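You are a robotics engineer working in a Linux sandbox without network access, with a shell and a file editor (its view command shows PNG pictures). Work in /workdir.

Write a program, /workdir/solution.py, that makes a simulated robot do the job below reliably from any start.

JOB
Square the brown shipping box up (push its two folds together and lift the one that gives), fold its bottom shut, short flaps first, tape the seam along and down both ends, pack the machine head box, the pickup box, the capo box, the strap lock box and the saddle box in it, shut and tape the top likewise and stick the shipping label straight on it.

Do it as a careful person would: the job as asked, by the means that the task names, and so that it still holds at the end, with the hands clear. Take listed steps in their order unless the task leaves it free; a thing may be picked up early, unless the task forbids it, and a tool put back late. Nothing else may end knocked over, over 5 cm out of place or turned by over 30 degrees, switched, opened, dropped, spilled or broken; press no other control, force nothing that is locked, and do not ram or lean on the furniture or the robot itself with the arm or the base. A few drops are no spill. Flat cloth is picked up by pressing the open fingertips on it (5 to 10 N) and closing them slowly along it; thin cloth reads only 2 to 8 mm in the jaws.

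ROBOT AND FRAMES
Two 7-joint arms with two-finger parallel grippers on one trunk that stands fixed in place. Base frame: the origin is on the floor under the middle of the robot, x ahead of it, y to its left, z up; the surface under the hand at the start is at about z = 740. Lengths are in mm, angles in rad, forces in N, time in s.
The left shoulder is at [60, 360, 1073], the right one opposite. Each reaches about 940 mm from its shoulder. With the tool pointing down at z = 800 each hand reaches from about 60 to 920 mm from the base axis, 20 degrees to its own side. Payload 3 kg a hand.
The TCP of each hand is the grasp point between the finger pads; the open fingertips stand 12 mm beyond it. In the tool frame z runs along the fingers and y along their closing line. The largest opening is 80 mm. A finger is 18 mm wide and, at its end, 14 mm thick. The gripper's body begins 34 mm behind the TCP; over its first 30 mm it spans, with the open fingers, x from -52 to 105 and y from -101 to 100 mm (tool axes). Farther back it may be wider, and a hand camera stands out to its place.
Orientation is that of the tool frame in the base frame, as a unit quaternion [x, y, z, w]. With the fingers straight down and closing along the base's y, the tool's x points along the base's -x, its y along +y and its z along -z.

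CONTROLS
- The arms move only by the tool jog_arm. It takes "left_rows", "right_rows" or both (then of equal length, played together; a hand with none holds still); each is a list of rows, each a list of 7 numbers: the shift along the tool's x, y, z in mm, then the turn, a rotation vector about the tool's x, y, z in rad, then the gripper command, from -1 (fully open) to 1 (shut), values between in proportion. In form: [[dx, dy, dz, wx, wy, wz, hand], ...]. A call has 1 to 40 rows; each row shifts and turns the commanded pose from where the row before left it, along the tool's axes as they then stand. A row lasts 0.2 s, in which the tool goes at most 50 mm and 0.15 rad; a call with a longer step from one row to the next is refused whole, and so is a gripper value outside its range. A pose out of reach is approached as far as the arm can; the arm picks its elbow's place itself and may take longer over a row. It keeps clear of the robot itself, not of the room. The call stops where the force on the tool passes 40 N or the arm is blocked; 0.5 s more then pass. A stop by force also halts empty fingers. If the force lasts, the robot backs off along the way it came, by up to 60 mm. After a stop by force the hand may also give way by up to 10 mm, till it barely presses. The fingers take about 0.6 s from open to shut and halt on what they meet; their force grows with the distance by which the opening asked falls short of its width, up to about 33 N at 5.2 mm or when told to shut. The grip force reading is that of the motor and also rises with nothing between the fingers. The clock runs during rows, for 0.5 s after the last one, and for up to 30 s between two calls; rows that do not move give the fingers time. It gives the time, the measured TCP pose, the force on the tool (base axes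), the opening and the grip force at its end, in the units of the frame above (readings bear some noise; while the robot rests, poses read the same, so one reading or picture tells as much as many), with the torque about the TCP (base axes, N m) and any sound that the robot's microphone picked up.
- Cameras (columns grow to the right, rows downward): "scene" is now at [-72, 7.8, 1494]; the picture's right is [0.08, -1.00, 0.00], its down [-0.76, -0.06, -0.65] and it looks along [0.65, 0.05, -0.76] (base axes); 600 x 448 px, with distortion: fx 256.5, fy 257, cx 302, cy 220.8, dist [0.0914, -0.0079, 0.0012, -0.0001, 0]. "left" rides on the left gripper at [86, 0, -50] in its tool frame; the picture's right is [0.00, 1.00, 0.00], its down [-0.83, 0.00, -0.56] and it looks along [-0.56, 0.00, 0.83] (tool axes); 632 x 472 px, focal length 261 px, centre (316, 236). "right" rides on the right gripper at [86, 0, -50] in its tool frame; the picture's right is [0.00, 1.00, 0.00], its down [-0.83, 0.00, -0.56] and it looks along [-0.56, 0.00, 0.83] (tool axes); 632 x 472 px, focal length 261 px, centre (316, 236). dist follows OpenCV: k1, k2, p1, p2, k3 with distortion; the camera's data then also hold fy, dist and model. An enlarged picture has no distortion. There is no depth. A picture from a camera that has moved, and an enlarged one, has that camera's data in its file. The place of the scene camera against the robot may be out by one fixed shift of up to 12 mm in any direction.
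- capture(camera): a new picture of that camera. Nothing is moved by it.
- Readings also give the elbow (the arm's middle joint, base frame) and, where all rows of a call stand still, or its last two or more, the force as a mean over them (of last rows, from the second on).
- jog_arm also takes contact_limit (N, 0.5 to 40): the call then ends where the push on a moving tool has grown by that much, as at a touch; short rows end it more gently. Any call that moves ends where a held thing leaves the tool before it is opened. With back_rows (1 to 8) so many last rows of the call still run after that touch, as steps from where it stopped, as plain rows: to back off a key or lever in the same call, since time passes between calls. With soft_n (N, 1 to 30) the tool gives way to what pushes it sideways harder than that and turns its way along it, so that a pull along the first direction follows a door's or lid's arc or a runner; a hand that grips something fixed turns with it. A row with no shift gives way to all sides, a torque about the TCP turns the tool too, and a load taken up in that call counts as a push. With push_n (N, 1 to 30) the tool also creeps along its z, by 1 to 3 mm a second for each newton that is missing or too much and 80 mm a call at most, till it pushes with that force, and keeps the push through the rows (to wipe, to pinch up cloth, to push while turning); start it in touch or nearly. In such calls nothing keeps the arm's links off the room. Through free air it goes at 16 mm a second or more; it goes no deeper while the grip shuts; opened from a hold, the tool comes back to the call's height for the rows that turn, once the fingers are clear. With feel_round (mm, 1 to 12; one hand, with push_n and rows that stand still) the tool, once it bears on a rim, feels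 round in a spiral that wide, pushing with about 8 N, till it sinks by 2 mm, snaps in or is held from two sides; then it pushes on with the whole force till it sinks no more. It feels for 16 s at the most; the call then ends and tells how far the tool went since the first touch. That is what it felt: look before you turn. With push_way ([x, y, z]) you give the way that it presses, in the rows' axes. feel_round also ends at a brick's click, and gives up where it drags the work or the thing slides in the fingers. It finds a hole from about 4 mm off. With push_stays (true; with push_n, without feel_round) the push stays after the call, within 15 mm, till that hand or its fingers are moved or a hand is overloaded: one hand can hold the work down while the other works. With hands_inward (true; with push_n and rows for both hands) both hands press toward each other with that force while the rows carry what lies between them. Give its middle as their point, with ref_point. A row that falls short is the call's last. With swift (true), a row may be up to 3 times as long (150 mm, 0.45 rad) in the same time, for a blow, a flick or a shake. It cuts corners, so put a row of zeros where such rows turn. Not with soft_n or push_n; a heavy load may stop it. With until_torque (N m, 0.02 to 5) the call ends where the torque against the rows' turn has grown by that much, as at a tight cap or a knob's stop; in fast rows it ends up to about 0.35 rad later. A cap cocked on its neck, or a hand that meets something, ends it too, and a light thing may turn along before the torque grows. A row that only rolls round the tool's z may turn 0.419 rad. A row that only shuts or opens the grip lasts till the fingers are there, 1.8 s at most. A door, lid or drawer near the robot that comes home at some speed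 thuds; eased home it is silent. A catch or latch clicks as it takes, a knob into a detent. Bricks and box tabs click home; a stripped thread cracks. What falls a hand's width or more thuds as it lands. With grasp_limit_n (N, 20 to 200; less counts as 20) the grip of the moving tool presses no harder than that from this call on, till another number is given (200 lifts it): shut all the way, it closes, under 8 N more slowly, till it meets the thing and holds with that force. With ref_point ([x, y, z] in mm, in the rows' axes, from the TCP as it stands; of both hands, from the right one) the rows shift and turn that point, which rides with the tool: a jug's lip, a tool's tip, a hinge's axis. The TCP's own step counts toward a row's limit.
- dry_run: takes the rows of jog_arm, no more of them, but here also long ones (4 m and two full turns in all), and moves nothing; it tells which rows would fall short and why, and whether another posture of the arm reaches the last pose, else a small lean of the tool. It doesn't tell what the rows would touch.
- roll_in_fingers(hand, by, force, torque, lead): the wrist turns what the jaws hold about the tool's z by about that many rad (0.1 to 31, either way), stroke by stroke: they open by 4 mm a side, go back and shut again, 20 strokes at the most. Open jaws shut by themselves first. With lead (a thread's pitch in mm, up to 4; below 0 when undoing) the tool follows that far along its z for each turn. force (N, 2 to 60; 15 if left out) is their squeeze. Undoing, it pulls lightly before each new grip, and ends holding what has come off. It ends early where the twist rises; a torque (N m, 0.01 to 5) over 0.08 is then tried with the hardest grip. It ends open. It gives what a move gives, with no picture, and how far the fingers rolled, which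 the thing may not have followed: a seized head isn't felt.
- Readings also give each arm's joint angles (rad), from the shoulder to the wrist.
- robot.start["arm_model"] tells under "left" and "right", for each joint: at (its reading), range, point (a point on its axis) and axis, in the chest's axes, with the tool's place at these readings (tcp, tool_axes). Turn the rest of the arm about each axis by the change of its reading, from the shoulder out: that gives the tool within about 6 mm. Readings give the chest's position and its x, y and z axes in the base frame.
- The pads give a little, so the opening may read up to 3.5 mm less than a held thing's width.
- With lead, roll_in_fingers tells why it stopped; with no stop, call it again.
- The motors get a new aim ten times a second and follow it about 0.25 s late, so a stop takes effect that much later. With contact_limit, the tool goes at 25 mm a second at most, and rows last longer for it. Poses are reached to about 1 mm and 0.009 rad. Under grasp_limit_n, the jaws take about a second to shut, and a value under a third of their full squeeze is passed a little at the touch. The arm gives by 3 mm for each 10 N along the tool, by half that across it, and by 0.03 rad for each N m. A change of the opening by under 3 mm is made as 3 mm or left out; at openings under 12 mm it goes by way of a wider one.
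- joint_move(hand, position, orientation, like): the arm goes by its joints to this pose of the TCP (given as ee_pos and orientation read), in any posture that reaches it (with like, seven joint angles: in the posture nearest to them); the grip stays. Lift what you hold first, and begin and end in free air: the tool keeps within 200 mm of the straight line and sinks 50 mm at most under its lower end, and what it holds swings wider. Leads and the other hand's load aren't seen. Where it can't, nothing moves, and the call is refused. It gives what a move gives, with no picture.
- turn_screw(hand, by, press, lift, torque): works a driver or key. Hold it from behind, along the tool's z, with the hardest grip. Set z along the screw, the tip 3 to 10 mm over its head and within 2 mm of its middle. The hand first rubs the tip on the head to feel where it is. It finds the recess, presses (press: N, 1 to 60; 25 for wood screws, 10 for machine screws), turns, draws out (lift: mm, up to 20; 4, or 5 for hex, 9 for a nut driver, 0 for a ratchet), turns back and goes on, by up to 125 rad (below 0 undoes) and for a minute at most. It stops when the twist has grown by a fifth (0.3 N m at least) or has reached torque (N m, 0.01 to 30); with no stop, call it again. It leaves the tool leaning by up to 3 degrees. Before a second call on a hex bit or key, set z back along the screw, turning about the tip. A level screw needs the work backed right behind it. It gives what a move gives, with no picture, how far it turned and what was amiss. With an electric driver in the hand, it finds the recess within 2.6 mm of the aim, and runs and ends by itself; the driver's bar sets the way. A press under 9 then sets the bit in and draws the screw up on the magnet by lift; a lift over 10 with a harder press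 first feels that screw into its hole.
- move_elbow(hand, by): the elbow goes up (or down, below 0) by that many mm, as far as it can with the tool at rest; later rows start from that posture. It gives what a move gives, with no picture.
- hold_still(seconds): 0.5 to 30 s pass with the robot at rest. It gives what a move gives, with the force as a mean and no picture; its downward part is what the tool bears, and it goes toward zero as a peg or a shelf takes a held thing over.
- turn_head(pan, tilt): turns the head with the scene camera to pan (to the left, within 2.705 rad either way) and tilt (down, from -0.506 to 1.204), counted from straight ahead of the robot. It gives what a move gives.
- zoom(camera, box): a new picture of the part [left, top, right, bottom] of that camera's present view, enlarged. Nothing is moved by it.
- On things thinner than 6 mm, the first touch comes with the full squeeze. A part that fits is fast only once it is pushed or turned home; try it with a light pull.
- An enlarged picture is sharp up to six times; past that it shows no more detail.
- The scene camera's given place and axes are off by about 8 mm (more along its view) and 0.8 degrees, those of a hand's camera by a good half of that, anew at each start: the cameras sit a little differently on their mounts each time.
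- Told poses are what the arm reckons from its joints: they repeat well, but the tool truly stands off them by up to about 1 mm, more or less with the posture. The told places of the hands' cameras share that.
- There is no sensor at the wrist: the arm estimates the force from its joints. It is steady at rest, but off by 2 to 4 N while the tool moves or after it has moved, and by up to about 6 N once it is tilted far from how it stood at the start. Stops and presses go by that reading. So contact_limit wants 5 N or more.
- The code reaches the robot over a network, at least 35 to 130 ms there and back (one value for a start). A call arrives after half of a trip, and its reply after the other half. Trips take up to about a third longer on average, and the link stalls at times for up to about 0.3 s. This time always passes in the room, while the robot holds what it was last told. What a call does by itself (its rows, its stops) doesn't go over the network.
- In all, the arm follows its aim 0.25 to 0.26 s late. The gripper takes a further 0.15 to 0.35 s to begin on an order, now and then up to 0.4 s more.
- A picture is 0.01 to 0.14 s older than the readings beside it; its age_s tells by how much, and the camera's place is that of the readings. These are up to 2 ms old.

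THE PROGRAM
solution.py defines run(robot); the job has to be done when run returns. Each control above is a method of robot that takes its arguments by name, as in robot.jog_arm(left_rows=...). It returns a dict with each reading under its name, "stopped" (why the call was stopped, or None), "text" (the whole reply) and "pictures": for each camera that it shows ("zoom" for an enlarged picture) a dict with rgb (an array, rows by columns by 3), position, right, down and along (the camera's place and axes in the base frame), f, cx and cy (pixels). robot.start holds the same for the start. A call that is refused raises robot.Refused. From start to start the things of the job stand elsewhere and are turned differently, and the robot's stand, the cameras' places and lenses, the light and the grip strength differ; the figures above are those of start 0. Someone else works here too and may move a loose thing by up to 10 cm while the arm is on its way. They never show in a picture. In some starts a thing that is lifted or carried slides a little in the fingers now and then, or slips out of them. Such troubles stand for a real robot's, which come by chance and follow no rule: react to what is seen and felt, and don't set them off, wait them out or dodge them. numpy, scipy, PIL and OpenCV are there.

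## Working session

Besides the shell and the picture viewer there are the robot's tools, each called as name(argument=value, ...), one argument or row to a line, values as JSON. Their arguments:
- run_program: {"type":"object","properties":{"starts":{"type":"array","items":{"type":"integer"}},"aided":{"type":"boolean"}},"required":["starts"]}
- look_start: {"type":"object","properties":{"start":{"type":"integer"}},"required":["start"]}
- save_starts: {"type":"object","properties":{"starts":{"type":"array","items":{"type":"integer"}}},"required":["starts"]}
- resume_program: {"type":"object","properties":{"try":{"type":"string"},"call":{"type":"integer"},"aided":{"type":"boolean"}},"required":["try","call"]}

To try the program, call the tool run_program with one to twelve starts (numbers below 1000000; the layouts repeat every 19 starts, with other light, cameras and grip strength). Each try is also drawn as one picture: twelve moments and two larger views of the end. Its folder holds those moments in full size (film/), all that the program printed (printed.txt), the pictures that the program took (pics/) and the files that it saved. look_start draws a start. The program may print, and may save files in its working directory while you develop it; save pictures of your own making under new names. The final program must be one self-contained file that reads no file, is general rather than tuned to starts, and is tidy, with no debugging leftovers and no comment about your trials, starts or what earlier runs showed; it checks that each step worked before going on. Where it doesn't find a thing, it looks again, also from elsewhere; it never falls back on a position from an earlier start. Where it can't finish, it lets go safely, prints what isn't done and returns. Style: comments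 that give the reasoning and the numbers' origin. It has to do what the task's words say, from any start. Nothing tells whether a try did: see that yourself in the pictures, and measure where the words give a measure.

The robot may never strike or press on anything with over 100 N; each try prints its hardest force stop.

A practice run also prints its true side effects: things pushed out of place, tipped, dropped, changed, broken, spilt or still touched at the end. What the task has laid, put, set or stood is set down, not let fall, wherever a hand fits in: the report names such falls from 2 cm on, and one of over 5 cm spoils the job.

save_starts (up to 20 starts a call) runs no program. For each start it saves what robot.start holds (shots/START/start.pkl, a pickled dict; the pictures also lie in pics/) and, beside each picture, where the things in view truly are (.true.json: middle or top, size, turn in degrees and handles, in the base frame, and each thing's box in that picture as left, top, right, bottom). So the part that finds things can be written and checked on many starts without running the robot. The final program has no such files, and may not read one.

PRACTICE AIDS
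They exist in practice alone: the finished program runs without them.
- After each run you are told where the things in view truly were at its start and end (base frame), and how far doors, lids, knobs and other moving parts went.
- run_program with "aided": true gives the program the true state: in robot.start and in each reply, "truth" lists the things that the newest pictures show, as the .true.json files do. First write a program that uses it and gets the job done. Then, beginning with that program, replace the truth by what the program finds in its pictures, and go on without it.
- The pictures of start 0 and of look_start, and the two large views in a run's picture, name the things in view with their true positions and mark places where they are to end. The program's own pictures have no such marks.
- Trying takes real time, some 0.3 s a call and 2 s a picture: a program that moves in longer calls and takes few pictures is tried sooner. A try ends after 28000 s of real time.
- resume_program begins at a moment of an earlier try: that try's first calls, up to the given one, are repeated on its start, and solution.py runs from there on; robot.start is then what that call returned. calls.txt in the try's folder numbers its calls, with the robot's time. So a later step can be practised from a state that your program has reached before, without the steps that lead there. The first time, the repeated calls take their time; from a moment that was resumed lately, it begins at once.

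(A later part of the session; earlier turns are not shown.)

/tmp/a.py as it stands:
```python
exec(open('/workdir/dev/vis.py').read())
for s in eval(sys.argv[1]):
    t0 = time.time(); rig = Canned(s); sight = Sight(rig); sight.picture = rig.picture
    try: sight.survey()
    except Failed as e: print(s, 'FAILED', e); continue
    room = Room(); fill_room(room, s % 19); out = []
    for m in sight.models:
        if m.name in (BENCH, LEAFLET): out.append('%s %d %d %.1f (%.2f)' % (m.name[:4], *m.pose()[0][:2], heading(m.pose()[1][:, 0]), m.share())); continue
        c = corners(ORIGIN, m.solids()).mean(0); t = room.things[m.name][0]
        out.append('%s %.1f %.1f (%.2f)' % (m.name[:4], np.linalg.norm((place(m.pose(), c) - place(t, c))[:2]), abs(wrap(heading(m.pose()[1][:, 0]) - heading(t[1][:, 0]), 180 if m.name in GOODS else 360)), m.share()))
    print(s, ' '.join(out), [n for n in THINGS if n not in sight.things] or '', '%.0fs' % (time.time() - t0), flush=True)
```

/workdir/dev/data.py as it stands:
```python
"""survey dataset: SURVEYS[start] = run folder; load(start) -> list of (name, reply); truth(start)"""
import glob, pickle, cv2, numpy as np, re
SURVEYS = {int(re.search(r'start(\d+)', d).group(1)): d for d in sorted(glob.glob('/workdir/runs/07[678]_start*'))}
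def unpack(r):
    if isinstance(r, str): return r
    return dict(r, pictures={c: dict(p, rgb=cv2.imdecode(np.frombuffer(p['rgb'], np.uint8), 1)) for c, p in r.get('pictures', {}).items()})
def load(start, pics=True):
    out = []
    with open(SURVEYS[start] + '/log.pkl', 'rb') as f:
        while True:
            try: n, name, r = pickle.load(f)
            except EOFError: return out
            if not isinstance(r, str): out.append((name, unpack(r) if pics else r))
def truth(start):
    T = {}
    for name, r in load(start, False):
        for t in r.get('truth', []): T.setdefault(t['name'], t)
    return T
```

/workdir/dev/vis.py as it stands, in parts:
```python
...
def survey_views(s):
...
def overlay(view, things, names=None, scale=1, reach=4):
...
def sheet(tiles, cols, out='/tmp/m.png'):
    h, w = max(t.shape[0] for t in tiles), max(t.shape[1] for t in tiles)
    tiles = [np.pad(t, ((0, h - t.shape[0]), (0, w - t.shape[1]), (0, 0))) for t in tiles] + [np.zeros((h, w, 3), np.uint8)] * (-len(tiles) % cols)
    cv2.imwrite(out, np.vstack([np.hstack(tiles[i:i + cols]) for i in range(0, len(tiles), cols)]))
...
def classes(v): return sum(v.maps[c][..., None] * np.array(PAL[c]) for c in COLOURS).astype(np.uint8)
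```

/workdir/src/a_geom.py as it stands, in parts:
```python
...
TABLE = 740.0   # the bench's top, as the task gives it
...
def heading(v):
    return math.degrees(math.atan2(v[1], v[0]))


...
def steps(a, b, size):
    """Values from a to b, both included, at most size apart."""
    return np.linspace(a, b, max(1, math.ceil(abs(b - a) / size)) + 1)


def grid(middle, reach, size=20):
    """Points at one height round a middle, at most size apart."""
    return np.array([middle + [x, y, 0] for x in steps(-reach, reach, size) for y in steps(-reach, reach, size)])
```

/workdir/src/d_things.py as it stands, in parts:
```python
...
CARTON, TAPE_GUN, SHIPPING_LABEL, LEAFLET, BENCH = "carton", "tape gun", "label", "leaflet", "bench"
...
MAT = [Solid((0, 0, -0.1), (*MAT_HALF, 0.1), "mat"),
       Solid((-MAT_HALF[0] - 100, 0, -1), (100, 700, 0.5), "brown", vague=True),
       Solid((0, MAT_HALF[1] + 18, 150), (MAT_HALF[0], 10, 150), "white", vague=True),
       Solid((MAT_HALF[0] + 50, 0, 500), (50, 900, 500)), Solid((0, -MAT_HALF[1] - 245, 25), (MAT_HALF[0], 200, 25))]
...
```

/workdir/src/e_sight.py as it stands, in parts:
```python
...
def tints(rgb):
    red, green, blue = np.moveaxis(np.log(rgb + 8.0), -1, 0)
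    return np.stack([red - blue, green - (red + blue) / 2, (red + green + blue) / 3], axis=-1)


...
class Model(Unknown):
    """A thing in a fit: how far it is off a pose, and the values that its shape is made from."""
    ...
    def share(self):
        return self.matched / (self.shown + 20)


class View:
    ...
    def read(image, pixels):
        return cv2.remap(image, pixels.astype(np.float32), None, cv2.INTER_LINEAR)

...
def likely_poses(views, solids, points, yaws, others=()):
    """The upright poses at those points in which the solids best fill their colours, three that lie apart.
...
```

```bash
cd /workdir && cat dev/truth.py dev/fake.py dev/world.py
```

```text
# ---- development: aided harness
import copy, sys, re
FROM = None      # (run folder, step) to resume from
UNTIL = 99; SKIP = ()
SAVE = True
TRUTH = {}
def tline():
    out = []
    for n, t in TRUTH.items():
        if n == 'brown shipping box': out.append('BOX %s y%s t%s' % (t['centre'], t['yaw'], t['tilt']))
        elif n.startswith('brown shipping box ') and 'now' in t and 'back wall' not in n and abs(t['now']) > 1.5: out.append(''.join(w[0] for w in n.split()[3:]) + ':%g' % t['now'])
    return ' '.join(sorted(out))
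REPLAY = None    # (run, call): feed that run's replies up to the call
def run_dir(run): return glob.glob('/workdir/runs/%03d_start%s' % (run if isinstance(run, tuple) else (run, '*')))[0]
def packed(r):
    if isinstance(r, str): return r
    return dict(r, pictures={c: dict(p, rgb=cv2.imencode('.png', np.ascontiguousarray(p['rgb']))[1].tobytes()) for c, p in r.get('pictures', {}).items()})
def unpack(r):
    if isinstance(r, str): return r
    return dict(r, pictures={c: dict(p, rgb=cv2.imdecode(np.frombuffer(p['rgb'], np.uint8), 1)) for c, p in r.get('pictures', {}).items()})
def read_log(run):
    out = {}
    with open(run_dir(run) + '/log.pkl', 'rb') as f:
        while True:
            try: n, name, r = pickle.load(f)
            except EOFError: return out
            out[n] = (name, r)
class Spy:
    def __init__(s, robot, n=0): s.robot = robot; s.start = robot.start; s.Refused = robot.Refused; s.n = n; s.last = robot.start; s.log = open('log.pkl', 'wb'); s.old = {n: x for n, x in read_log(REPLAY[0]).items() if n <= REPLAY[1]} if REPLAY else {}
    def __getattr__(s, name):
        f = getattr(s.robot, name)
        def call(**kw):
            if s.n + 1 in s.old:
                was, r = s.old[s.n + 1]; assert was == name, ('replay differs', s.n + 1, was, name); r = unpack(r)
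            else:
                try: r = f(**kw)
                except s.Refused as e: r = str(e)
            s.n += 1; pickle.dump((s.n, name, packed(r)), s.log); s.log.flush()
            if isinstance(r, str): print('   REFUSED', name, r[:200]); raise s.Refused(r)
            for t in r.get('truth', []): TRUTH[t['name']] = t
            if 'left_joint angles' in r:
                s.last = r
                extra = [l for l in r['text'].split('\n') if not (l.split(':')[0] in r and l.startswith(('left', 'right', 'clock', 'chest', 'head', 'stops so far', 'hardest press')))]
                if extra: print('   NOTE #%d' % s.n, name, [e[:200] for e in extra])
                if name == 'joint_move':
                    d = np.abs(np.array(r[kw['hand'] + '_joint angles']) - kw['like']).max()
                    if d > 0.1: print('   posture off by %.2f' % d)
            return r
        return call
def plain(x):
    if isinstance(x, Solid): return {'__solid': dict(x.__dict__)}
    if isinstance(x, dict): return {k: plain(v) for k, v in x.items()}
    if isinstance(x, (list, tuple)): return type(x)(plain(v) for v in x)
    return x
def rich(x):
    if isinstance(x, dict) and '__solid' in x: d = x['__solid']; return Solid(d['pose'][0], d['half'], d['colour'], d['pose'][1], d['round'])
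    if isinstance(x, dict): return {k: rich(v) for k, v in x.items()}
    if isinstance(x, (list, tuple)): return type(x)(rich(v) for v in x)
    return x
def true_carton(pose, shear, lying):
    """(pose, shear) of the carton by the truth, in the frame nearest to the expected one"""
    t = TRUTH.get('brown shipping box'); w = TRUTH.get('brown shipping box left wall', {}).get('now'); b = TRUTH.get('brown shipping box back wall', {}).get('now')
    if w is None and b is not None: w = 180 - b
    if t is None: return None
    if lying: return compose(spot([*t['centre'][:2], TABLE], t['yaw']), spot((-115, 0, 0))), w or shear
    h = heading(pose[1][:, 0]); yaw = h + wrap(t['yaw'] - h, 180); R = rot(Z, yaw)
    s = shear if w is None else min((w, 180 - w), key=lambda a: abs(a - shear) + (0 if a == w else 0.01))
    if w is not None and abs(w - 90) < 15: s = w if (t['centre'][2] > 830) else 180 - w
    c = np.array([*t['centre'][:2], TABLE]); d = R @ (HALF_SHORT * rot(Z, s) @ X + BOARD / 2 * Y)
    return (min((c + d, c - d), key=lambda p: np.linalg.norm(p - pose[0])), R), s
COUNT = [0]
def record(sight, kind, name, pics, **more):
    g = sight.rig; COUNT[0] += 1
    if not SAVE: return
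    pics = {c: dict(p, rgb=cv2.imencode('.png', np.ascontiguousarray(p['rgb']))[1].tobytes()) for c, p in pics.items() if p is not None}
    pickle.dump(plain(dict(kind=kind, name=name, pics=pics, things=dict(sight.things), truth=dict(TRUTH), reply={k: v for k, v in g.reply.items() if k not in ('pictures', 'truth', 'arm_model')}, call=g.robot.n, load={h: g.planner.arms[h].load for h in HANDS}, **more)), open('look_%04d.pkl' % g.robot.n, 'wb'))
def aided_look(s, name, shape=None, value=None, **kw):
    pose, solids = s.things[name]; solids = shape(value) if shape else solids; TRUTH.clear()
    pics = {c: s.picture(c, corners(pose, solids)) for c in ('scene', 'left', 'right')}
    if name == CARTON:
        lying = corners(pose, solids)[:, 2].max() < TABLE + 100 and s.job.shear < 60
        got = true_carton(pose, value or s.job.shear, lying); new = got and got[0]
        if got and shape: value = got[1]; solids = shape(value)
    else: new = true_pose(name, TRUTH)
    record(s, 'look', name, pics, true=new, solids=solids, value=value)
    if new is None: print('   look', name, 'NOT IN TRUTH'); return value
    if name in GOODS: new = min((new, compose(new, spot((0, 0, 0), 180))), key=lambda p: apart(p, pose)[1])
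    print('   look #%d %s moved %s %.1f' % (s.rig.robot.n, name, local(pose, new[0])[:2], wrap(heading(new[1][:, 0]) - heading(pose[1][:, 0]))), tline() if name == CARTON else '')
    s.things[name] = (new, solids); return value
def aided_held(s, name, hand, solids, grip):
    TRUTH.clear(); pose = compose(s.rig.pose(hand), inverse(grip))
    pics = {c: s.picture(c, corners(pose, solids)) for c in ('scene', 'left', 'right')}
    record(s, 'held', name, pics, hand=hand, grip=grip, solids=solids)
    t = TRUTH.get('red tape gun' if name == TAPE_GUN else name)
    if t: print('   held', name, 'centre off', local(pose, t['centre']) - ([-141.5, 50.5, 0] if name == TAPE_GUN else solids[0].pose[0]), [local(pose, h) for h in t.get('handles', [])])
    return grip
def aided_survey(s):
    fill_room(s.rig.room, LAYOUT)
    for h in HANDS: s.rig.park(h)
    record(s, 'survey', None, {'scene': s.rig.robot.capture(camera='scene')['pictures']['scene']})
def aid():
    Sight.look, Sight.held, Sight.survey = aided_look, aided_held, aided_survey
def which_layout(start):
    m = re.search(r'start(\d+)', os.getcwd())
    if m: return int(m.group(1)) % 19
    return min(range(19), key=lambda n: np.linalg.norm(np.array(pickle.load(open('/workdir/shots/%d/start.pkl' % n, 'rb'))['right_ee_pos']) - start['right_ee_pos']))
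_move = Rig.move; TRACE = [True]; PEEK = [False]
def peek(g, tag=''):
    TRUTH.clear(); g.robot.capture(camera='scene'); print('      peek #%d' % g.robot.n, tag, tline())
def traced(g, paths, *a, **k):
    try: return _move(g, paths, *a, **k)
    finally:
        if TRACE[0]:
            fr = sys._getframe(1); tag = fr.f_code.co_name
            while fr.f_code.co_name in ('grip', 'take', 'press', 'go', 'feel', 'ready', '<genexpr>'): fr = fr.f_back
            r = g.reply; src = SOURCE[fr.f_lineno - 1].strip().replace('rig.', '')[:34]
            print('  %4.0f #%d %-34s' % (r['clock'], g.robot.n, src), ' | '.join('%s F%s d%s w%.1f' % (h[0], g.force(h), g.pose(h)[0] - g.aim[h][0], g.opening(h)) for h in HANDS if h in paths or np.linalg.norm(g.force(h)) > 5))
            if PEEK[0] and tag not in ('press', 'grip'): peek(g)
Rig.move = traced
_select = Rig.select
def told(g, plans, *a, **k):
    r = _select(g, plans, *a, **k)
    if sys._getframe(1).f_code.co_name == 'ready': print('   plan', r[1], '%.1f' % r[0])
    return r
Rig.select = told
SOURCE = open('solution.py').read().split('\n') if os.path.exists('solution.py') else []
def state(job):
    g = job.rig
    return plain(dict(n=g.robot.n, things=dict(job.things), wall=g.room.wall, front=g.room.front, aim=g.aim, jaws=g.jaws, load={h: g.planner.arms[h].load for h in HANDS}, layout=LAYOUT,
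                      job={k: v for k, v in job.__dict__.items() if k not in ('rig', 'sight', 'things')}, sight={k: v for k, v in job.sight.__dict__.items() if k not in ('rig', 'things', 'job')},
                      start={k: v for k, v in g.robot.start.items() if k != 'truth'}, reply={k: v for k, v in g.reply.items() if k not in ('pictures', 'truth')}))
def say(*a): sys.__stdout__.write(' '.join(map(str, a)) + '\n'); print(*a)
def make(robot):
    global LAYOUT
    sys.stdout = open('trace.txt', 'w', buffering=1)
    spy = Spy(robot); first = 0
    if FROM:
        st = rich(pickle.load(open(run_dir(FROM[0]) + '/step_%02d.pkl' % FROM[1], 'rb'))); first = FROM[1]; LAYOUT = st['layout']
        spy.start = st['start']; spy.n = st['n']
    else: LAYOUT = which_layout(robot.start)
    job = Job(spy); job.sight.job = job; g = job.rig
    if FROM:
        job.things.update(st['things']); g.room.wall, g.room.front, g.aim, g.jaws, g.reply = st['wall'], st['front'], st['aim'], st['jaws'], st['reply']
        for h in HANDS: g.planner.arms[h].load = st['load'][h]; g.planner.arms[h].opening = g.opening(h)
        job.__dict__.update(st['job']); job.sight.__dict__.update(st['sight'])
        print('resumed at clock', robot.start.get('clock'), 'saved', g.reply['clock'])
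    return job, first
def before(job, i): pass
def run(robot):
    job, first = make(robot); t0 = time.time()
    for i, (what, step, *arguments) in enumerate(job.steps()):
        if i < first or i in SKIP: continue
        pickle.dump(state(job), open('step_%02d.pkl' % i, 'wb'))
        if i > UNTIL: break
        print('== step %d at call %d, clock %.0f, real %.0f: %s' % (i, job.rig.robot.n, job.rig.reply['clock'], time.time() - t0, what)); before(job, i)
        try: step(*arguments)
        except (Failed, robot.Refused) as e: say('FAILED step', i, e); break
    peek(job.rig, 'end')
"""offline kinematic check: python3 dev/fake.py layouts [first_step last_step] [-v]"""
import sys, glob, os
os.environ['OMP_NUM_THREADS'] = os.environ['OPENBLAS_NUM_THREADS'] = '1'
for f in sorted(glob.glob('/workdir/src/*.py')) + ['/workdir/dev/world.py']: exec(compile(open(f).read(), f, 'exec'))
class Fake:
    class Refused(Exception): pass
    def __init__(s, n):
        s.start = pickle.load(open('/workdir/shots/%d/start.pkl' % n, 'rb')); s.n = n; s.clock = 0
        s.arms = {h: Arm(s.start['arm_model'][h], np.array(s.start['chest position'])) for h in HANDS}
        s.q = {h: np.array(s.start[h + '_joint angles']) for h in HANDS}; s.w = {h: 80. for h in HANDS}; s.inhand = {h: 0 for h in HANDS}
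        s.aim = {h: s.arms[h].pose(s.q[h]) for h in HANDS}; s.start = dict(s.start, **s.reply())
    def reply(s):
        r = {'stopped': None, 'clock': s.clock, 'text': ''}
        for h in HANDS:
            p, R = s.arms[h].pose(s.q[h]); r.update({h + '_ee_pos': p, h + '_orientation': Rotation.from_matrix(R).as_quat(), h + '_contact_force': np.zeros(3), h + '_grip_width': s.w[h], h + '_joint angles': s.q[h]})
        return r
    def jog_arm(s, **kw):
        t = 0
        for h in HANDS:
            poses = []
            for row in kw.get(h + '_rows', []):
                s.aim[h] = compose(s.aim[h], (np.array(row[:3]), Rotation.from_rotvec(row[3:6]).as_matrix())); poses.append(s.aim[h]); s.w[h] = max((1 - row[6]) * 40, s.inhand[h])
                if s.w[h] > s.inhand[h]: s.inhand[h] = 0
            if poses: s.q[h] = s.arms[h].follow(s.q[h][None], poses)[0][0, -1]; t = max(t, sum(max(0.2, np.linalg.norm(r[:3]) / 25 * ('contact_limit' in kw)) for r in kw[h + '_rows']))
        s.clock += t + 0.6; return s.reply()
    def joint_move(s, hand, position, orientation, like):
        s.clock += 1 + 1.5 * np.abs(s.q[hand] - like).max(); s.aim[hand] = (np.array(position), Rotation.from_quat(orientation).as_matrix())
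        s.q[hand] = s.arms[hand].follow(np.array(like)[None], [s.aim[hand]])[0][0, -1]; return s.reply()
    def hold_still(s, seconds): s.clock += seconds; return s.reply()
def _take(g, widths, squeeze=200):
    g.robot.inhand.update(widths); g.grip({h: 0 for h in widths}); return True
def _press(g, hand, way, force, most):
    gone = most - 10; g.move({hand: [shifted(g.aim[hand], gone * way)]}); g.robot.clock += 5; return gone
Rig.take, Rig.press = _take, _press
def _look(s, name, shape=None, value=None, **kw):
    if shape: s.things[name] = (s.things[name][0], shape(value))
    return value
Sight.survey = lambda s: (fill_room(s.rig.room, s.rig.robot.n), [s.rig.park(h) for h in HANDS]); Sight.look = _look; Sight.held = lambda s, name, hand, solids, grip: grip
LOG = []; _choose = Planner.choose; _select = Rig.select; VERB = '-v' in sys.argv
def choose(P, *a, **k): r = _choose(P, *a, **k); P.spares.append(r[0]); return r
def select(g, plans, jaws, touch=(), stay=(), **kw):
    g.planner.spares = []; sp, key, tracks = _select(g, plans, jaws, touch=touch, stay=stay, **kw)
    if QUIET: return sp, key, tracks
    if tracks is None: LOG.append('NONE')
    elif sp < 0.2 or len(g.planner.spares) > 1: LOG.append('%.1f%s' % (sp, ('#%d' % list(plans).index(key)) * (len(plans) > 1)))
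    if sp < 0 and VERB:
        for k in ([key] if tracks is not None else list(plans)[:4]): LOG.append('\n   %s' % (k,)); why(g, plans[k], touch, stay, jaws, lambda x: LOG.append('\n' + x))
        LOG.append('\n')
    return sp, key, tracks
QUIET = []; _wp = Job.work_place; _ra = Job.reserve_at
def reserve_at(j, pose, rim): r = _ra(j, pose, rim); QUIET.append(r); return r
def work_place(j, rim):
    QUIET.append(-9)
    try: p = _wp(j, rim); LOG.append('W(%d,%d,%d)n%d:%.1f' % (*p[0][:2], heading(p[1][:, 0]), len(QUIET) - 1, max(QUIET))); return p
    finally: QUIET.clear()
Job.work_place, Job.reserve_at = work_place, reserve_at
Planner.choose, Rig.select, Planner.spares = choose, select, []
if __name__ == '__main__':
    args = [a for a in sys.argv[1:] if a[0] != '-']
    for a in sys.argv[1:]:
        if a.startswith('-x'): exec(a[2:])
    for n in (range(19) if args[0] == 'all' else eval('[%s]' % args[0])):
        t0 = time.time(); robot = Fake(n); job = Job(robot); out = []
        for i, (what, method, *a) in enumerate(job.steps()):
            if len(args) > 1 and i > int(args[1]): break
            LOG.clear()
            try: method(*a)
            except Failed as e: out.append('[%d %s FAILED %s]' % (i, ' '.join(LOG), e)); break
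            if LOG: out.append('[%d %s]' % (i, ' '.join(LOG)))
        print('L%d' % n, ' '.join(out), 'clock %.0f cpu %.0f' % (robot.clock, time.time() - t0), flush=True)
# ---- development: rough truth of each layout
import json, glob, pickle, os, time
np.set_printoptions(precision=1, suppress=True, linewidth=170)
WALLS = {2: 620., 16: 590., 1: 560., 5: 555.}
LEAF = {0: (870, 100, -90), 1: (773, 213, -107), 2: (870, 210, -90), 3: (890, 140, -90), 4: (870, 140, -90), 5: (890, 230, -90), 6: (873, 130, -90), 7: (870, 110, -90), 8: (790, 100, -90), 9: (770, 170, -85), 10: (870, 160, -90), 11: (780, 90, -97), 12: (782, 99, -75), 13: (930, 340, -90), 14: (885, 120, -90), 15: (860, 155, -90), 16: (1030, 200, -80), 17: (820, 190, -90), 18: (990, 130, -90)}
def layout_things(n):
    out = {}
    for f in sorted(glob.glob('/workdir/shots/%d/pics/*.true.json' % n)):
        for t in json.load(open(f))['things']: out.setdefault(t['name'], t)
    for k, t in json.load(open('/workdir/dev/layout_truth.json'))[str(n)].items(): out.setdefault(k, t)
    return out
def true_pose(name, T):
    if name in GOODS and name in T: return spot([*T[name]['centre'][:2], TABLE], T[name]['yaw'])
    if name == TAPE_GUN and 'red tape gun' in T: t = T['red tape gun']; return compose(spot(t['centre'], t['yaw']), spot((141.5, -50.5, 0)))
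    if name == SHIPPING_LABEL and 'shipping label' in T: t = T['shipping label']; return spot(t['centre'], t['yaw'] + 90)
def fill_room(room, n):
    T = layout_things(n); room.wall = (np.array([0, WALLS.get(n, 545.), 0]), -Y)
    for name in GOODS: room.things[name] = (true_pose(name, T), goods_solids(name))
    room.things[TAPE_GUN] = (true_pose(TAPE_GUN, T), GUN); room.things[SHIPPING_LABEL] = (true_pose(SHIPPING_LABEL, T), LABEL)
    t = T['brown shipping box']; room.things[CARTON] = (compose(spot([*t['centre'][:2], TABLE], t['yaw']), spot((-115, 0, 0))), lying_carton(2.))
    room.things[LEAFLET] = (spot([*LEAF[n][:2], TABLE], LEAF[n][2]), LEAFLET_BOARD)
    room.front = (np.array([place(room.things[CARTON][0], [201, 0, 0])[0] - 150, 0, 0]), X)
def why(rig, phases, touch=(), stay=(), jaws=None, log=print, shared=None):
    P = rig.planner; paths = chain(phases); now = {h: q if h in stay or h in paths else PARKED[h] for h, q in rig.joints().items()}
    for h in HANDS: P.arms[h].opening = (jaws or {}).get(h, rig.opening(h))
    ends = np.cumsum([len(next(iter(p.values()))) for p in phases]); ph = lambda leg: int(np.searchsorted(ends, leg))
    dense, legs = densify({h: [p[0]] + list(p) for h, p in paths.items()}, 30, 0.12); best = {}
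    for h in paths:
        arm = P.arms[h]; Q = now[h][None] if h in stay else arm.postures(dense[h][0], now[h], P.rng)
        if not len(Q): log('     %s first pose unreachable %s' % (h, dense[h][0][0])); continue
        T, res = arm.follow(Q, dense[h]); cl = np.array([P.clearance(h, t, touch).min() for t in T])
        i = int(np.argmax(np.minimum(res, cl / ARM_GAP - 1))); t = T[i]; c, r, link = arm.balls(t); k = int(np.argmin(P.clearance(h, t, touch)))
        bonus = 15. * (link >= 7); parts = {}
        def note(n, gp, ok): gp = np.where(ok, gp + bonus, 999); parts[n] = (gp.min(), link[gp.argmin()])
        note('bench', c[k, :, 2] - TABLE - r, (link >= 2) & (link < 8)); note('wall', (c[k] - rig.room.wall[0]) @ rig.room.wall[1] - r, link >= 2)
        for n, (pose, solids) in rig.room.things.items(): note(n, np.min([s.gaps(local(pose, c[k])) for s in solids], axis=0) - r, (link >= 2) & ((link < 5) | (n not in touch)))
        n = min(parts, key=parts.get); m = np.minimum(t - arm.low, arm.high - t); j = np.unravel_index(m.argmin(), m.shape)
        log('     %s res %.1f (j%d %.2f ph%d) clear %.0f ph%d [%s %.0f link%d] q0 %s' % (h[0], res[i], j[1] + 1, m.min(), ph(legs[j[0]]), cl[i], ph(legs[k]), n, *parts[n], np.round(t[0], 1)))
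        joins = next(k for k, p in enumerate(phases) if h in p); t = t.copy(); t[[ph(l) < joins for l in legs]] = now[h]; best[h] = t
    m = ball_gap(*[x for h in HANDS for x in P.shape(h, best.get(h, np.tile(now[h], (len(legs), 1))), True)]); m[[ph(l) >= (shared or 99) for l in legs]] = 999; k = int(m.argmin())
    B = [P.arms[h].balls(best.get(h, np.tile(now[h], (len(legs), 1)))[k:k + 1]) for h in HANDS]; D = np.linalg.norm(B[0][0][0][:, None] - B[1][0][0], axis=2) - B[0][1][:, None] - B[1][1]; a, b = np.unravel_index(D.argmin(), D.shape)
    log('     mutual %.0f ph%d links %d %d at %s' % (m.min(), ph(legs[k]), B[0][2][a], B[1][2][b], B[0][0][0][a].round()))
    if os.environ.get('DRAW'): draw(rig, {h: best.get(h, np.tile(now[h], (len(legs), 1)))[k] for h in HANDS})
def draw(rig, q, out='/tmp/m.png'):
    S = 0.5; tiles = []
    for a, b, o in ((-Y, -X, (640, 1000)), (X, -Z, (150, 1600))):
        im = np.full((560, 620, 3), 255, np.uint8); px = lambda p: (int((p @ a + o[0]) * S), int((p @ b + o[1]) * S))
        for name, (pose, solids) in rig.room.things.items():
            for s in solids:
                pts = place(compose(pose, s.pose), np.array([[i, j, k] for i in (-1, 1) for j in (-1, 1) for k in (-1, 1)]) * s.half); cv2.polylines(im, [cv2.convexHull(np.array([px(p) for p in pts]))], True, (120, 120, 120))
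        for h, col in (('left', (200, 0, 0)), ('right', (0, 0, 200))):
            c, r, link = rig.planner.arms[h].balls(q[h][None])
            for p, rr in zip(c[0], r): cv2.circle(im, px(p), int(rr * S), col)
        tiles.append(im)
    cv2.imwrite(out, np.hstack(tiles))
```

```bash
cd /workdir && (python3 /tmp/a.py 'range(19,29)' > /tmp/o1.txt & python3 /tmp/a.py 'range(29,40)' > /tmp/o2.txt; wait); cat /tmp/o1.txt /tmp/o2.txt
```

```text
19 benc 701 43 0.4 (0.89) cart 0.8 0.4 (0.92) leaf 856 111 -96.4 (0.74) tape 1.9 0.4 (0.87) labe 30.0 179.8 (0.61) mach 3.6 0.3 (0.61) pick 3.3 0.3 (0.65) capo 3.1 0.5 (0.69) sadd 1.8 1.0 (0.72) ['strap lock box'] 13s
20 benc 654 43 0.7 (0.77) cart 3.4 1.0 (0.93) leaf 775 213 -106.5 (0.75) tape 6.7 0.6 (0.93) labe 20.2 179.7 (0.39) mach 1.5 0.8 (0.70) pick 3.6 0.8 (0.72) capo 3.7 1.5 (0.72) stra 1.6 0.9 (0.64) sadd 2.3 1.3 (0.78)  13s
21 benc 702 140 -0.3 (0.88) cart 0.1 0.6 (1.00) leaf 849 212 -89.4 (0.86) tape 0.7 0.1 (0.92) labe 30.6 179.2 (0.61) mach 1.7 0.1 (0.93) pick 3.2 1.6 (0.63) capo 2.2 0.4 (0.88) stra 2.2 0.1 (0.85) sadd 2.0 0.4 (0.79)  13s
22 benc 730 44 0.6 (0.38) cart 0.6 0.6 (0.99) leaf 874 133 -89.3 (0.94) tape 4.6 0.8 (0.89) labe 24.3 179.5 (0.46) mach 3.9 0.6 (0.91) pick 3.8 0.4 (0.82) stra 24.0 89.2 (0.48) sadd 1.9 0.7 (0.75) ['capo box'] 14s
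23 benc 717 43 0.4 (0.41) cart 0.6 0.2 (0.99) leaf 873 131 -89.8 (0.93) tape 2.1 0.4 (0.92) mach 1.5 0.2 (0.83) pick 1.6 0.2 (0.60) capo 1.9 0.3 (0.88) stra 3.1 0.5 (0.90) ['label', 'saddle box'] 13s
24 benc 702 46 0.3 (0.90) cart 1.0 0.6 (0.96) tape 2.7 0.9 (0.92) labe 4.8 0.4 (0.66) mach 2.9 1.1 (0.85) capo 5.2 0.4 (0.76) stra 4.8 0.8 (0.84) sadd 4.4 0.5 (0.89) ['leaflet', 'pickup box'] 12s
25 benc 751 42 0.1 (0.83) cart 0.9 0.1 (0.95) tape 2.2 0.3 (0.90) labe 28.1 179.2 (0.48) mach 2.4 0.6 (0.85) pick 3.2 0.9 (0.75) capo 1.8 0.2 (0.58) stra 1.6 0.1 (0.77) ['leaflet', 'saddle box'] 15s
26 benc 715 41 0.3 (0.41) cart 0.5 0.1 (1.00) leaf 873 130 -89.6 (0.96) tape 1.4 0.5 (0.89) labe 27.8 179.1 (0.54) mach 2.5 0.7 (0.90) stra 1.7 0.9 (0.83) sadd 1.4 0.9 (0.74) ['pickup box', 'capo box'] 16s
27 benc 653 43 0.3 (0.87) cart 1.3 0.3 (0.92) leaf 775 133 -89.2 (0.56) tape 2.5 0.1 (0.88) labe 27.1 179.7 (0.55) mach 1.6 0.3 (0.82) pick 2.7 0.1 (0.60) capo 1.6 0.1 (0.80) stra 2.5 0.5 (0.53) sadd 1.3 0.6 (0.53)  15s
28 benc 652 43 0.1 (0.79) cart 0.8 0.4 (0.95) leaf 804 193 -84.7 (0.91) tape 0.6 0.3 (0.95) mach 2.6 0.5 (0.75) pick 2.9 0.5 (0.63) capo 2.2 0.0 (0.75) stra 1.5 0.1 (0.90) sadd 1.9 0.6 (0.71) ['label'] 16s
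29 benc 751 39 -0.3 (0.97) cart 0.5 0.3 (1.00) leaf 874 125 -90.3 (0.93) tape 1.5 0.0 (0.89) labe 31.7 178.9 (0.53) mach 2.6 0.1 (0.74) pick 1.7 0.2 (0.82) capo 2.1 0.9 (0.89) stra 2.0 0.5 (0.74) sadd 2.1 0.2 (0.80)  14s
30 benc 653 46 1.0 (0.95) cart 0.4 1.3 (1.00) leaf 774 92 -95.7 (0.98) tape 6.4 1.0 (0.90) labe 23.5 179.0 (0.61) mach 6.5 0.6 (0.73) pick 5.5 2.1 (0.72) capo 7.6 0.4 (0.82) stra 5.2 1.1 (0.68) sadd 4.6 0.8 (0.85)  13s
31 benc 651 48 -0.1 (0.84) cart 1.6 0.2 (0.95) leaf 778 99 -75.6 (0.91) tape 2.9 0.0 (0.92) mach 0.6 0.2 (0.92) capo 0.5 0.6 (0.87) stra 3.0 3.9 (0.83) sadd 3.4 0.1 (0.77) ['label', 'pickup box'] 12s
32 benc 752 42 0.5 (0.84) cart 0.6 0.1 (1.00) leaf 911 232 -87.4 (0.78) tape 3.5 0.6 (0.90) labe 26.3 179.6 (0.53) mach 3.3 2.2 (0.66) pick 35.8 3.2 (0.48) capo 2.5 0.2 (0.74) stra 3.2 1.1 (0.78) sadd 2.1 1.0 (0.76)  14s
33 benc 752 42 0.1 (0.91) cart 0.3 0.1 (1.00) leaf 875 129 -90.2 (0.95) tape 1.1 0.2 (0.89) labe 27.6 179.7 (0.53) mach 0.8 0.0 (0.90) capo 0.4 0.5 (0.89) stra 1.5 0.3 (0.80) sadd 13.7 4.2 (0.36) ['pickup box'] 13s
34 benc 702 44 -0.2 (0.85) cart 1.3 0.0 (0.91) leaf 846 141 -89.7 (0.73) tape 2.6 0.0 (0.91) labe 32.3 179.8 (0.44) mach 0.8 0.1 (0.85) pick 2.1 0.6 (0.87) capo 1.7 0.4 (0.74) stra 0.5 0.8 (0.73) sadd 1.6 0.4 (0.74)  12s
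35 benc 874 94 0.3 (0.40) cart 0.9 0.0 (0.99) leaf 1005 225 -84.9 (0.74) tape 3.0 0.4 (0.93) labe 28.1 179.3 (0.64) mach 2.7 0.1 (0.76) capo 4.4 5.0 (0.53) stra 2.5 0.4 (0.96) sadd 2.5 0.2 (0.82) ['pickup box'] 16s
36 benc 653 44 0.7 (0.93) cart 0.4 0.7 (1.00) leaf 773 134 -88.9 (0.84) tape 4.3 1.0 (0.90) labe 23.7 179.9 (0.57) mach 4.5 1.8 (0.82) capo 3.9 1.4 (0.68) stra 2.5 0.5 (0.65) sadd 3.2 1.1 (0.73) ['pickup box'] 16s
37 benc 766 42 0.8 (0.32) cart 2.0 0.6 (0.94) leaf 985 125 -83.8 (0.96) tape 3.3 1.2 (0.90) mach 3.5 0.0 (0.90) stra 2.4 0.3 (0.82) sadd 1.5 0.1 (0.94) ['label', 'pickup box', 'capo box'] 13s
38 benc 702 44 1.0 (0.92) cart 0.9 1.0 (0.99) leaf 854 113 -95.6 (0.84) tape 5.8 1.1 (0.91) labe 26.3 179.1 (0.57) mach 7.0 0.1 (0.77) pick 7.1 1.0 (0.55) capo 7.2 1.0 (0.70) stra 4.8 1.2 (0.72) sadd 3.4 1.4 (0.74)  17s
39 benc 654 41 -0.5 (0.88) cart 2.7 0.1 (1.00) leaf 950 131 -135.1 (0.37) tape 0.5 0.7 (0.92) labe 32.3 179.0 (0.44) mach 4.8 0.6 (0.80) pick 4.8 0.4 (0.75) capo 5.2 0.5 (0.83) stra 4.0 1.1 (0.84) sadd 3.9 0.6 (0.90)  16s
```

```bash
cd /workdir && cat > /tmp/b.py <<'E'
exec(open('/workdir/dev/vis.py').read())
views, errors = survey_views(int(sys.argv[1]))
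v = views[1]
print([ (w.camera, w.raw.shape, round(w.f)) for w in views])
up = lambda im: cv2.resize(im, None, fx=1.6, fy=1.6, interpolation=cv2.INTER_CUBIC)
sheet([up(v.raw[:, :, ::-1]), up(classes(v))], 2)
E
python3 /tmp/b.py 22
```

```text
[('scene', (447, 600, 3), 253), ('scene', (447, 600, 3), 424), ('scene', (447, 600, 3), 956), ('scene', (447, 600, 3), 1136), ('left', (472, 632, 3), 261), ('left', (472, 632, 3), 261), ('left', (472, 632, 3), 261), ('right', (472, 632, 3), 261), ('right', (472, 632, 3), 261), ('right', (472, 632, 3), 261)]
```

View /tmp/m.png

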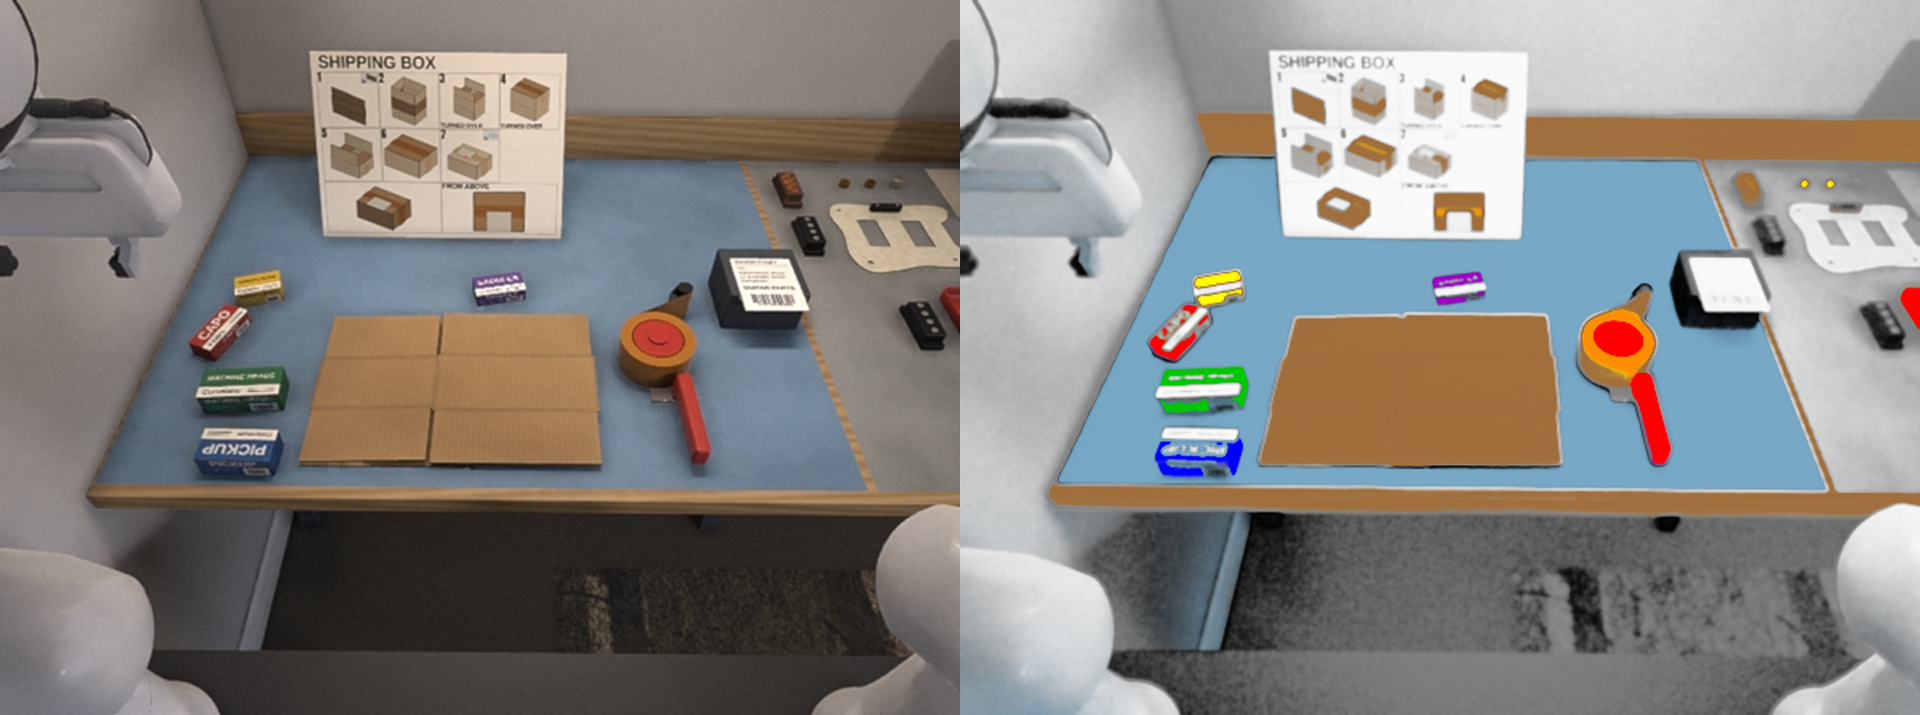

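```bash
cd /workdir && cat > /tmp/b.py <<'E'
exec(open('/workdir/dev/vis.py').read())
tiles = []
for s in eval(sys.argv[1]):
    views, errors = survey_views(s); v = views[1]; things = {}
    pose = likely_poses([v], MAT[:1], grid(np.array([700, 40, TABLE]), 240), steps(-24, 24, 3))[0]
    mat = Model(BENCH, pose, lambda: MAT, free=(50, 50, 0, 0, 0, 6)); out = [s, pose[0][:2], heading(pose[1][:, 0])]
    for r in (120, 60, 30, 12, 6):
        fit([v], [mat], things, (r,), [errors['scene']]); out += ['|', mat.pose()[0][:2], errors['scene'].values, '%.2f' % mat.share()]
    print(*out)
    tiles.append(overlay(v, {BENCH: (mat.pose(), MAT)}, scale=1.5, reach=30))
sheet(tiles, 2)
E
python3 /tmp/b.py 22,35
```

```text
22 [740.  60.] 0.0 | [-776.4  122. ] [-0.3 -5.1 -6.6  0.  -0.   0. ] 0.90 | [740.  60.] [-0.3 -5.1 -6.6  0.  -0.   0. ] 0.00 | [653.9  53.9] [-0.3 -5.1 -6.6  0.  -0.   0. ] 0.82 | [702.7  53.6] [-0.3 -5.1 -6.6  0.  -0.   0. ] 0.45 | [717.  54.] [-0.3 -5.1 -6.6  0.  -0.   0. ] 0.73
35 [880. 100.] 0.0 | [-726.6  135.5] [-0.5  5.8 10.8 -0.4 -0.  -0. ] 0.93 | [880. 100.] [-0.5  5.8 10.8 -0.4 -0.  -0. ] 0.00 | [836.7  87. ] [-0.5  5.8 10.8 -0.4 -0.  -0. ] 0.85 | [858.5  86.8] [-0.5  5.8 10.8 -0.4 -0.  -0. ] 0.79 | [868.9  87.1] [-0.5  5.8 10.8 -0.4 -0.  -0. ] 0.83
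```

View /tmp/m.png

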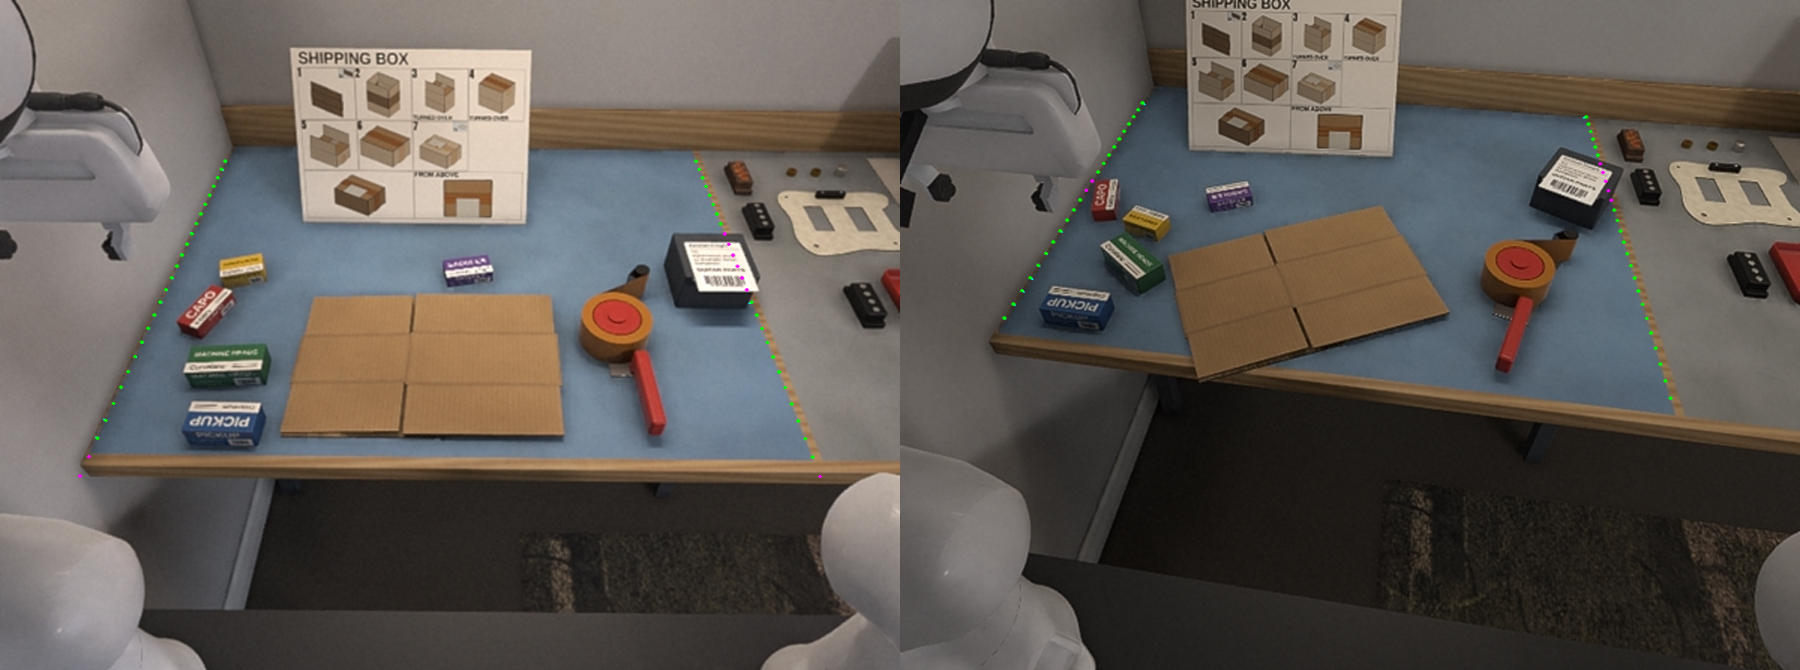

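```bash
cd /workdir && cat dev/ed.py && ls runs/078_start39 runs/078_start39/pics | head -30 && ls runs | tail -32 | tr '\n' ' ' && ls runs/068_start6 runs/069_start6 runs/070_start6 | grep look | tr '\n' ' '
```

```text
def sub(f,a,b):
    s=open(f).read(); assert s.count(a)==1,(f,a[:80],s.count(a)); open(f,'w').write(s.replace(a,b))
def span(f,a,z,b):
    """replaces from a up to (not including) z"""
    s=open(f).read(); assert s.count(a)==1,(f,a[:80],s.count(a)); i=s.index(a); j=s.index(z,i+1) if z else len(s); open(f,'w').write(s[:i]+b+s[j:])
runs/078_start39:
calls.txt
film
film.png
log.pkl
pics
printed.txt
solution.py
trace.txt

runs/078_start39/pics:
000_left.json
000_left.png
000_right.json
000_right.png
000_scene.json
000_scene.png
005_scene.json
005_scene.png
006_zoom.json
006_zoom.png
007_zoom.json
007_zoom.png
008_zoom.json
008_zoom.png
009_zoom.json
009_zoom.png
011_left.json
011_left.png
014_left.json
067_start6 068_start6 069_start6 070_start6 071_start3 071_start4 071_start6 072_start6 073_start6 074_start6 075_start6 076_start19 076_start20 077_start21 077_start22 077_start23 077_start24 077_start25 077_start26 077_start27 077_start28 077_start29 077_start30 077_start31 077_start32 078_start33 078_start34 078_start35 078_start36 078_start37 078_start38 078_start39 look_0044.pkl look_0053.pkl look_0060.pkl look_0088.pkl look_0097.pkl look_0100.pkl look_0149.pkl look_0167.pkl look_0179.pkl look_0188.pkl look_0196.pkl look_0208.pkl look_0231.pkl look_0243.pkl look_0264.pkl look_0275.pkl look_0286.pkl look_0295.pkl look_0307.pkl look_0307.pkl look_0350.pkl look_0364.pkl look_0367.pkl look_0415.pkl look_0424.pkl look_0433.pkl 
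```

```bash
cd /workdir && cat > /tmp/b.py <<'E'
exec(open('/workdir/dev/vis.py').read())
def mt(rgb):
    tint = tints(cv2.blur(rgb.astype(np.float32), (5, 5))).reshape(-1, 3)
    bluest = np.median(tint[tint[:, 0] < np.percentile(tint[:, 0], 10)], axis=0)
    k = np.abs(tint - bluest)[:, :2].max(axis=1) < 0.07
    return np.median(tint[k], axis=0), k.mean()
np.set_printoptions(precision=2)
for s in range(19, 40, 2):
    d = data.SURVEYS[s]; recs = [(c, p) for name, r in data.load(s) for c, p in r['pictures'].items()]
    out = []
    for cam in ('scene', 'left', 'right'):
        f = sorted(glob.glob(d + '/pics/000_%s.png' % cam))
        if not f: out.append('none'); continue
        a, k = mt(cv2.imread(f[0])[:, :, ::-1]); b, _ = mt([p for c, p in recs if c == (cam if cam != 'scene' else 'zoom')][1]['rgb'])
        out.append('%s %.2f' % (a - b, k))
    print(s, *out)
E
python3 /tmp/b.py
```

```text
19 [-0.   -0.   -0.07] 0.08 [-0.   -0.   -0.16] 0.24 [0.   0.   0.17] 0.28
21 [ 0.   -0.   -0.06] 0.06 [ 0.   -0.   -0.09] 0.24 [ 0.   -0.    0.02] 0.34
23 [ 0.01 -0.    0.  ] 0.06 [-0.   -0.   -0.04] 0.15 [0.  0.  0.1] 0.23
25 [ 0.   -0.   -0.02] 0.06 [ 0.01 -0.   -0.03] 0.17 [0.02 0.   0.15] 0.29
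27 [-0.    0.   -0.03] 0.10 [ 0.01 -0.    0.03] 0.21 [0.01 0.   0.04] 0.31
29 [ 0.   -0.   -0.09] 0.05 [-0.   -0.    0.02] 0.28 [0.01 0.   0.12] 0.30
31 [ 0.   -0.   -0.02] 0.07 [ 0.   0.  -0.2] 0.23 [ 0.    0.   -0.09] 0.32
33 [ 0.11 -0.01 -0.14] 0.01 [ 0.   -0.   -0.11] 0.16 [ 0.   -0.    0.05] 0.30
35 [ 0.01 -0.   -0.07] 0.03 [ 0.   -0.   -0.02] 0.15 [ 0.   -0.   -0.02] 0.33
37 [ 0.   -0.   -0.04] 0.05 [ 0.01 -0.   -0.14] 0.11 [ 0.01 -0.    0.13] 0.21
39 [ 0. -0. -0.] 0.08 [ 0.01  0.   -0.23] 0.21 [ 0.01  0.   -0.03] 0.31
```

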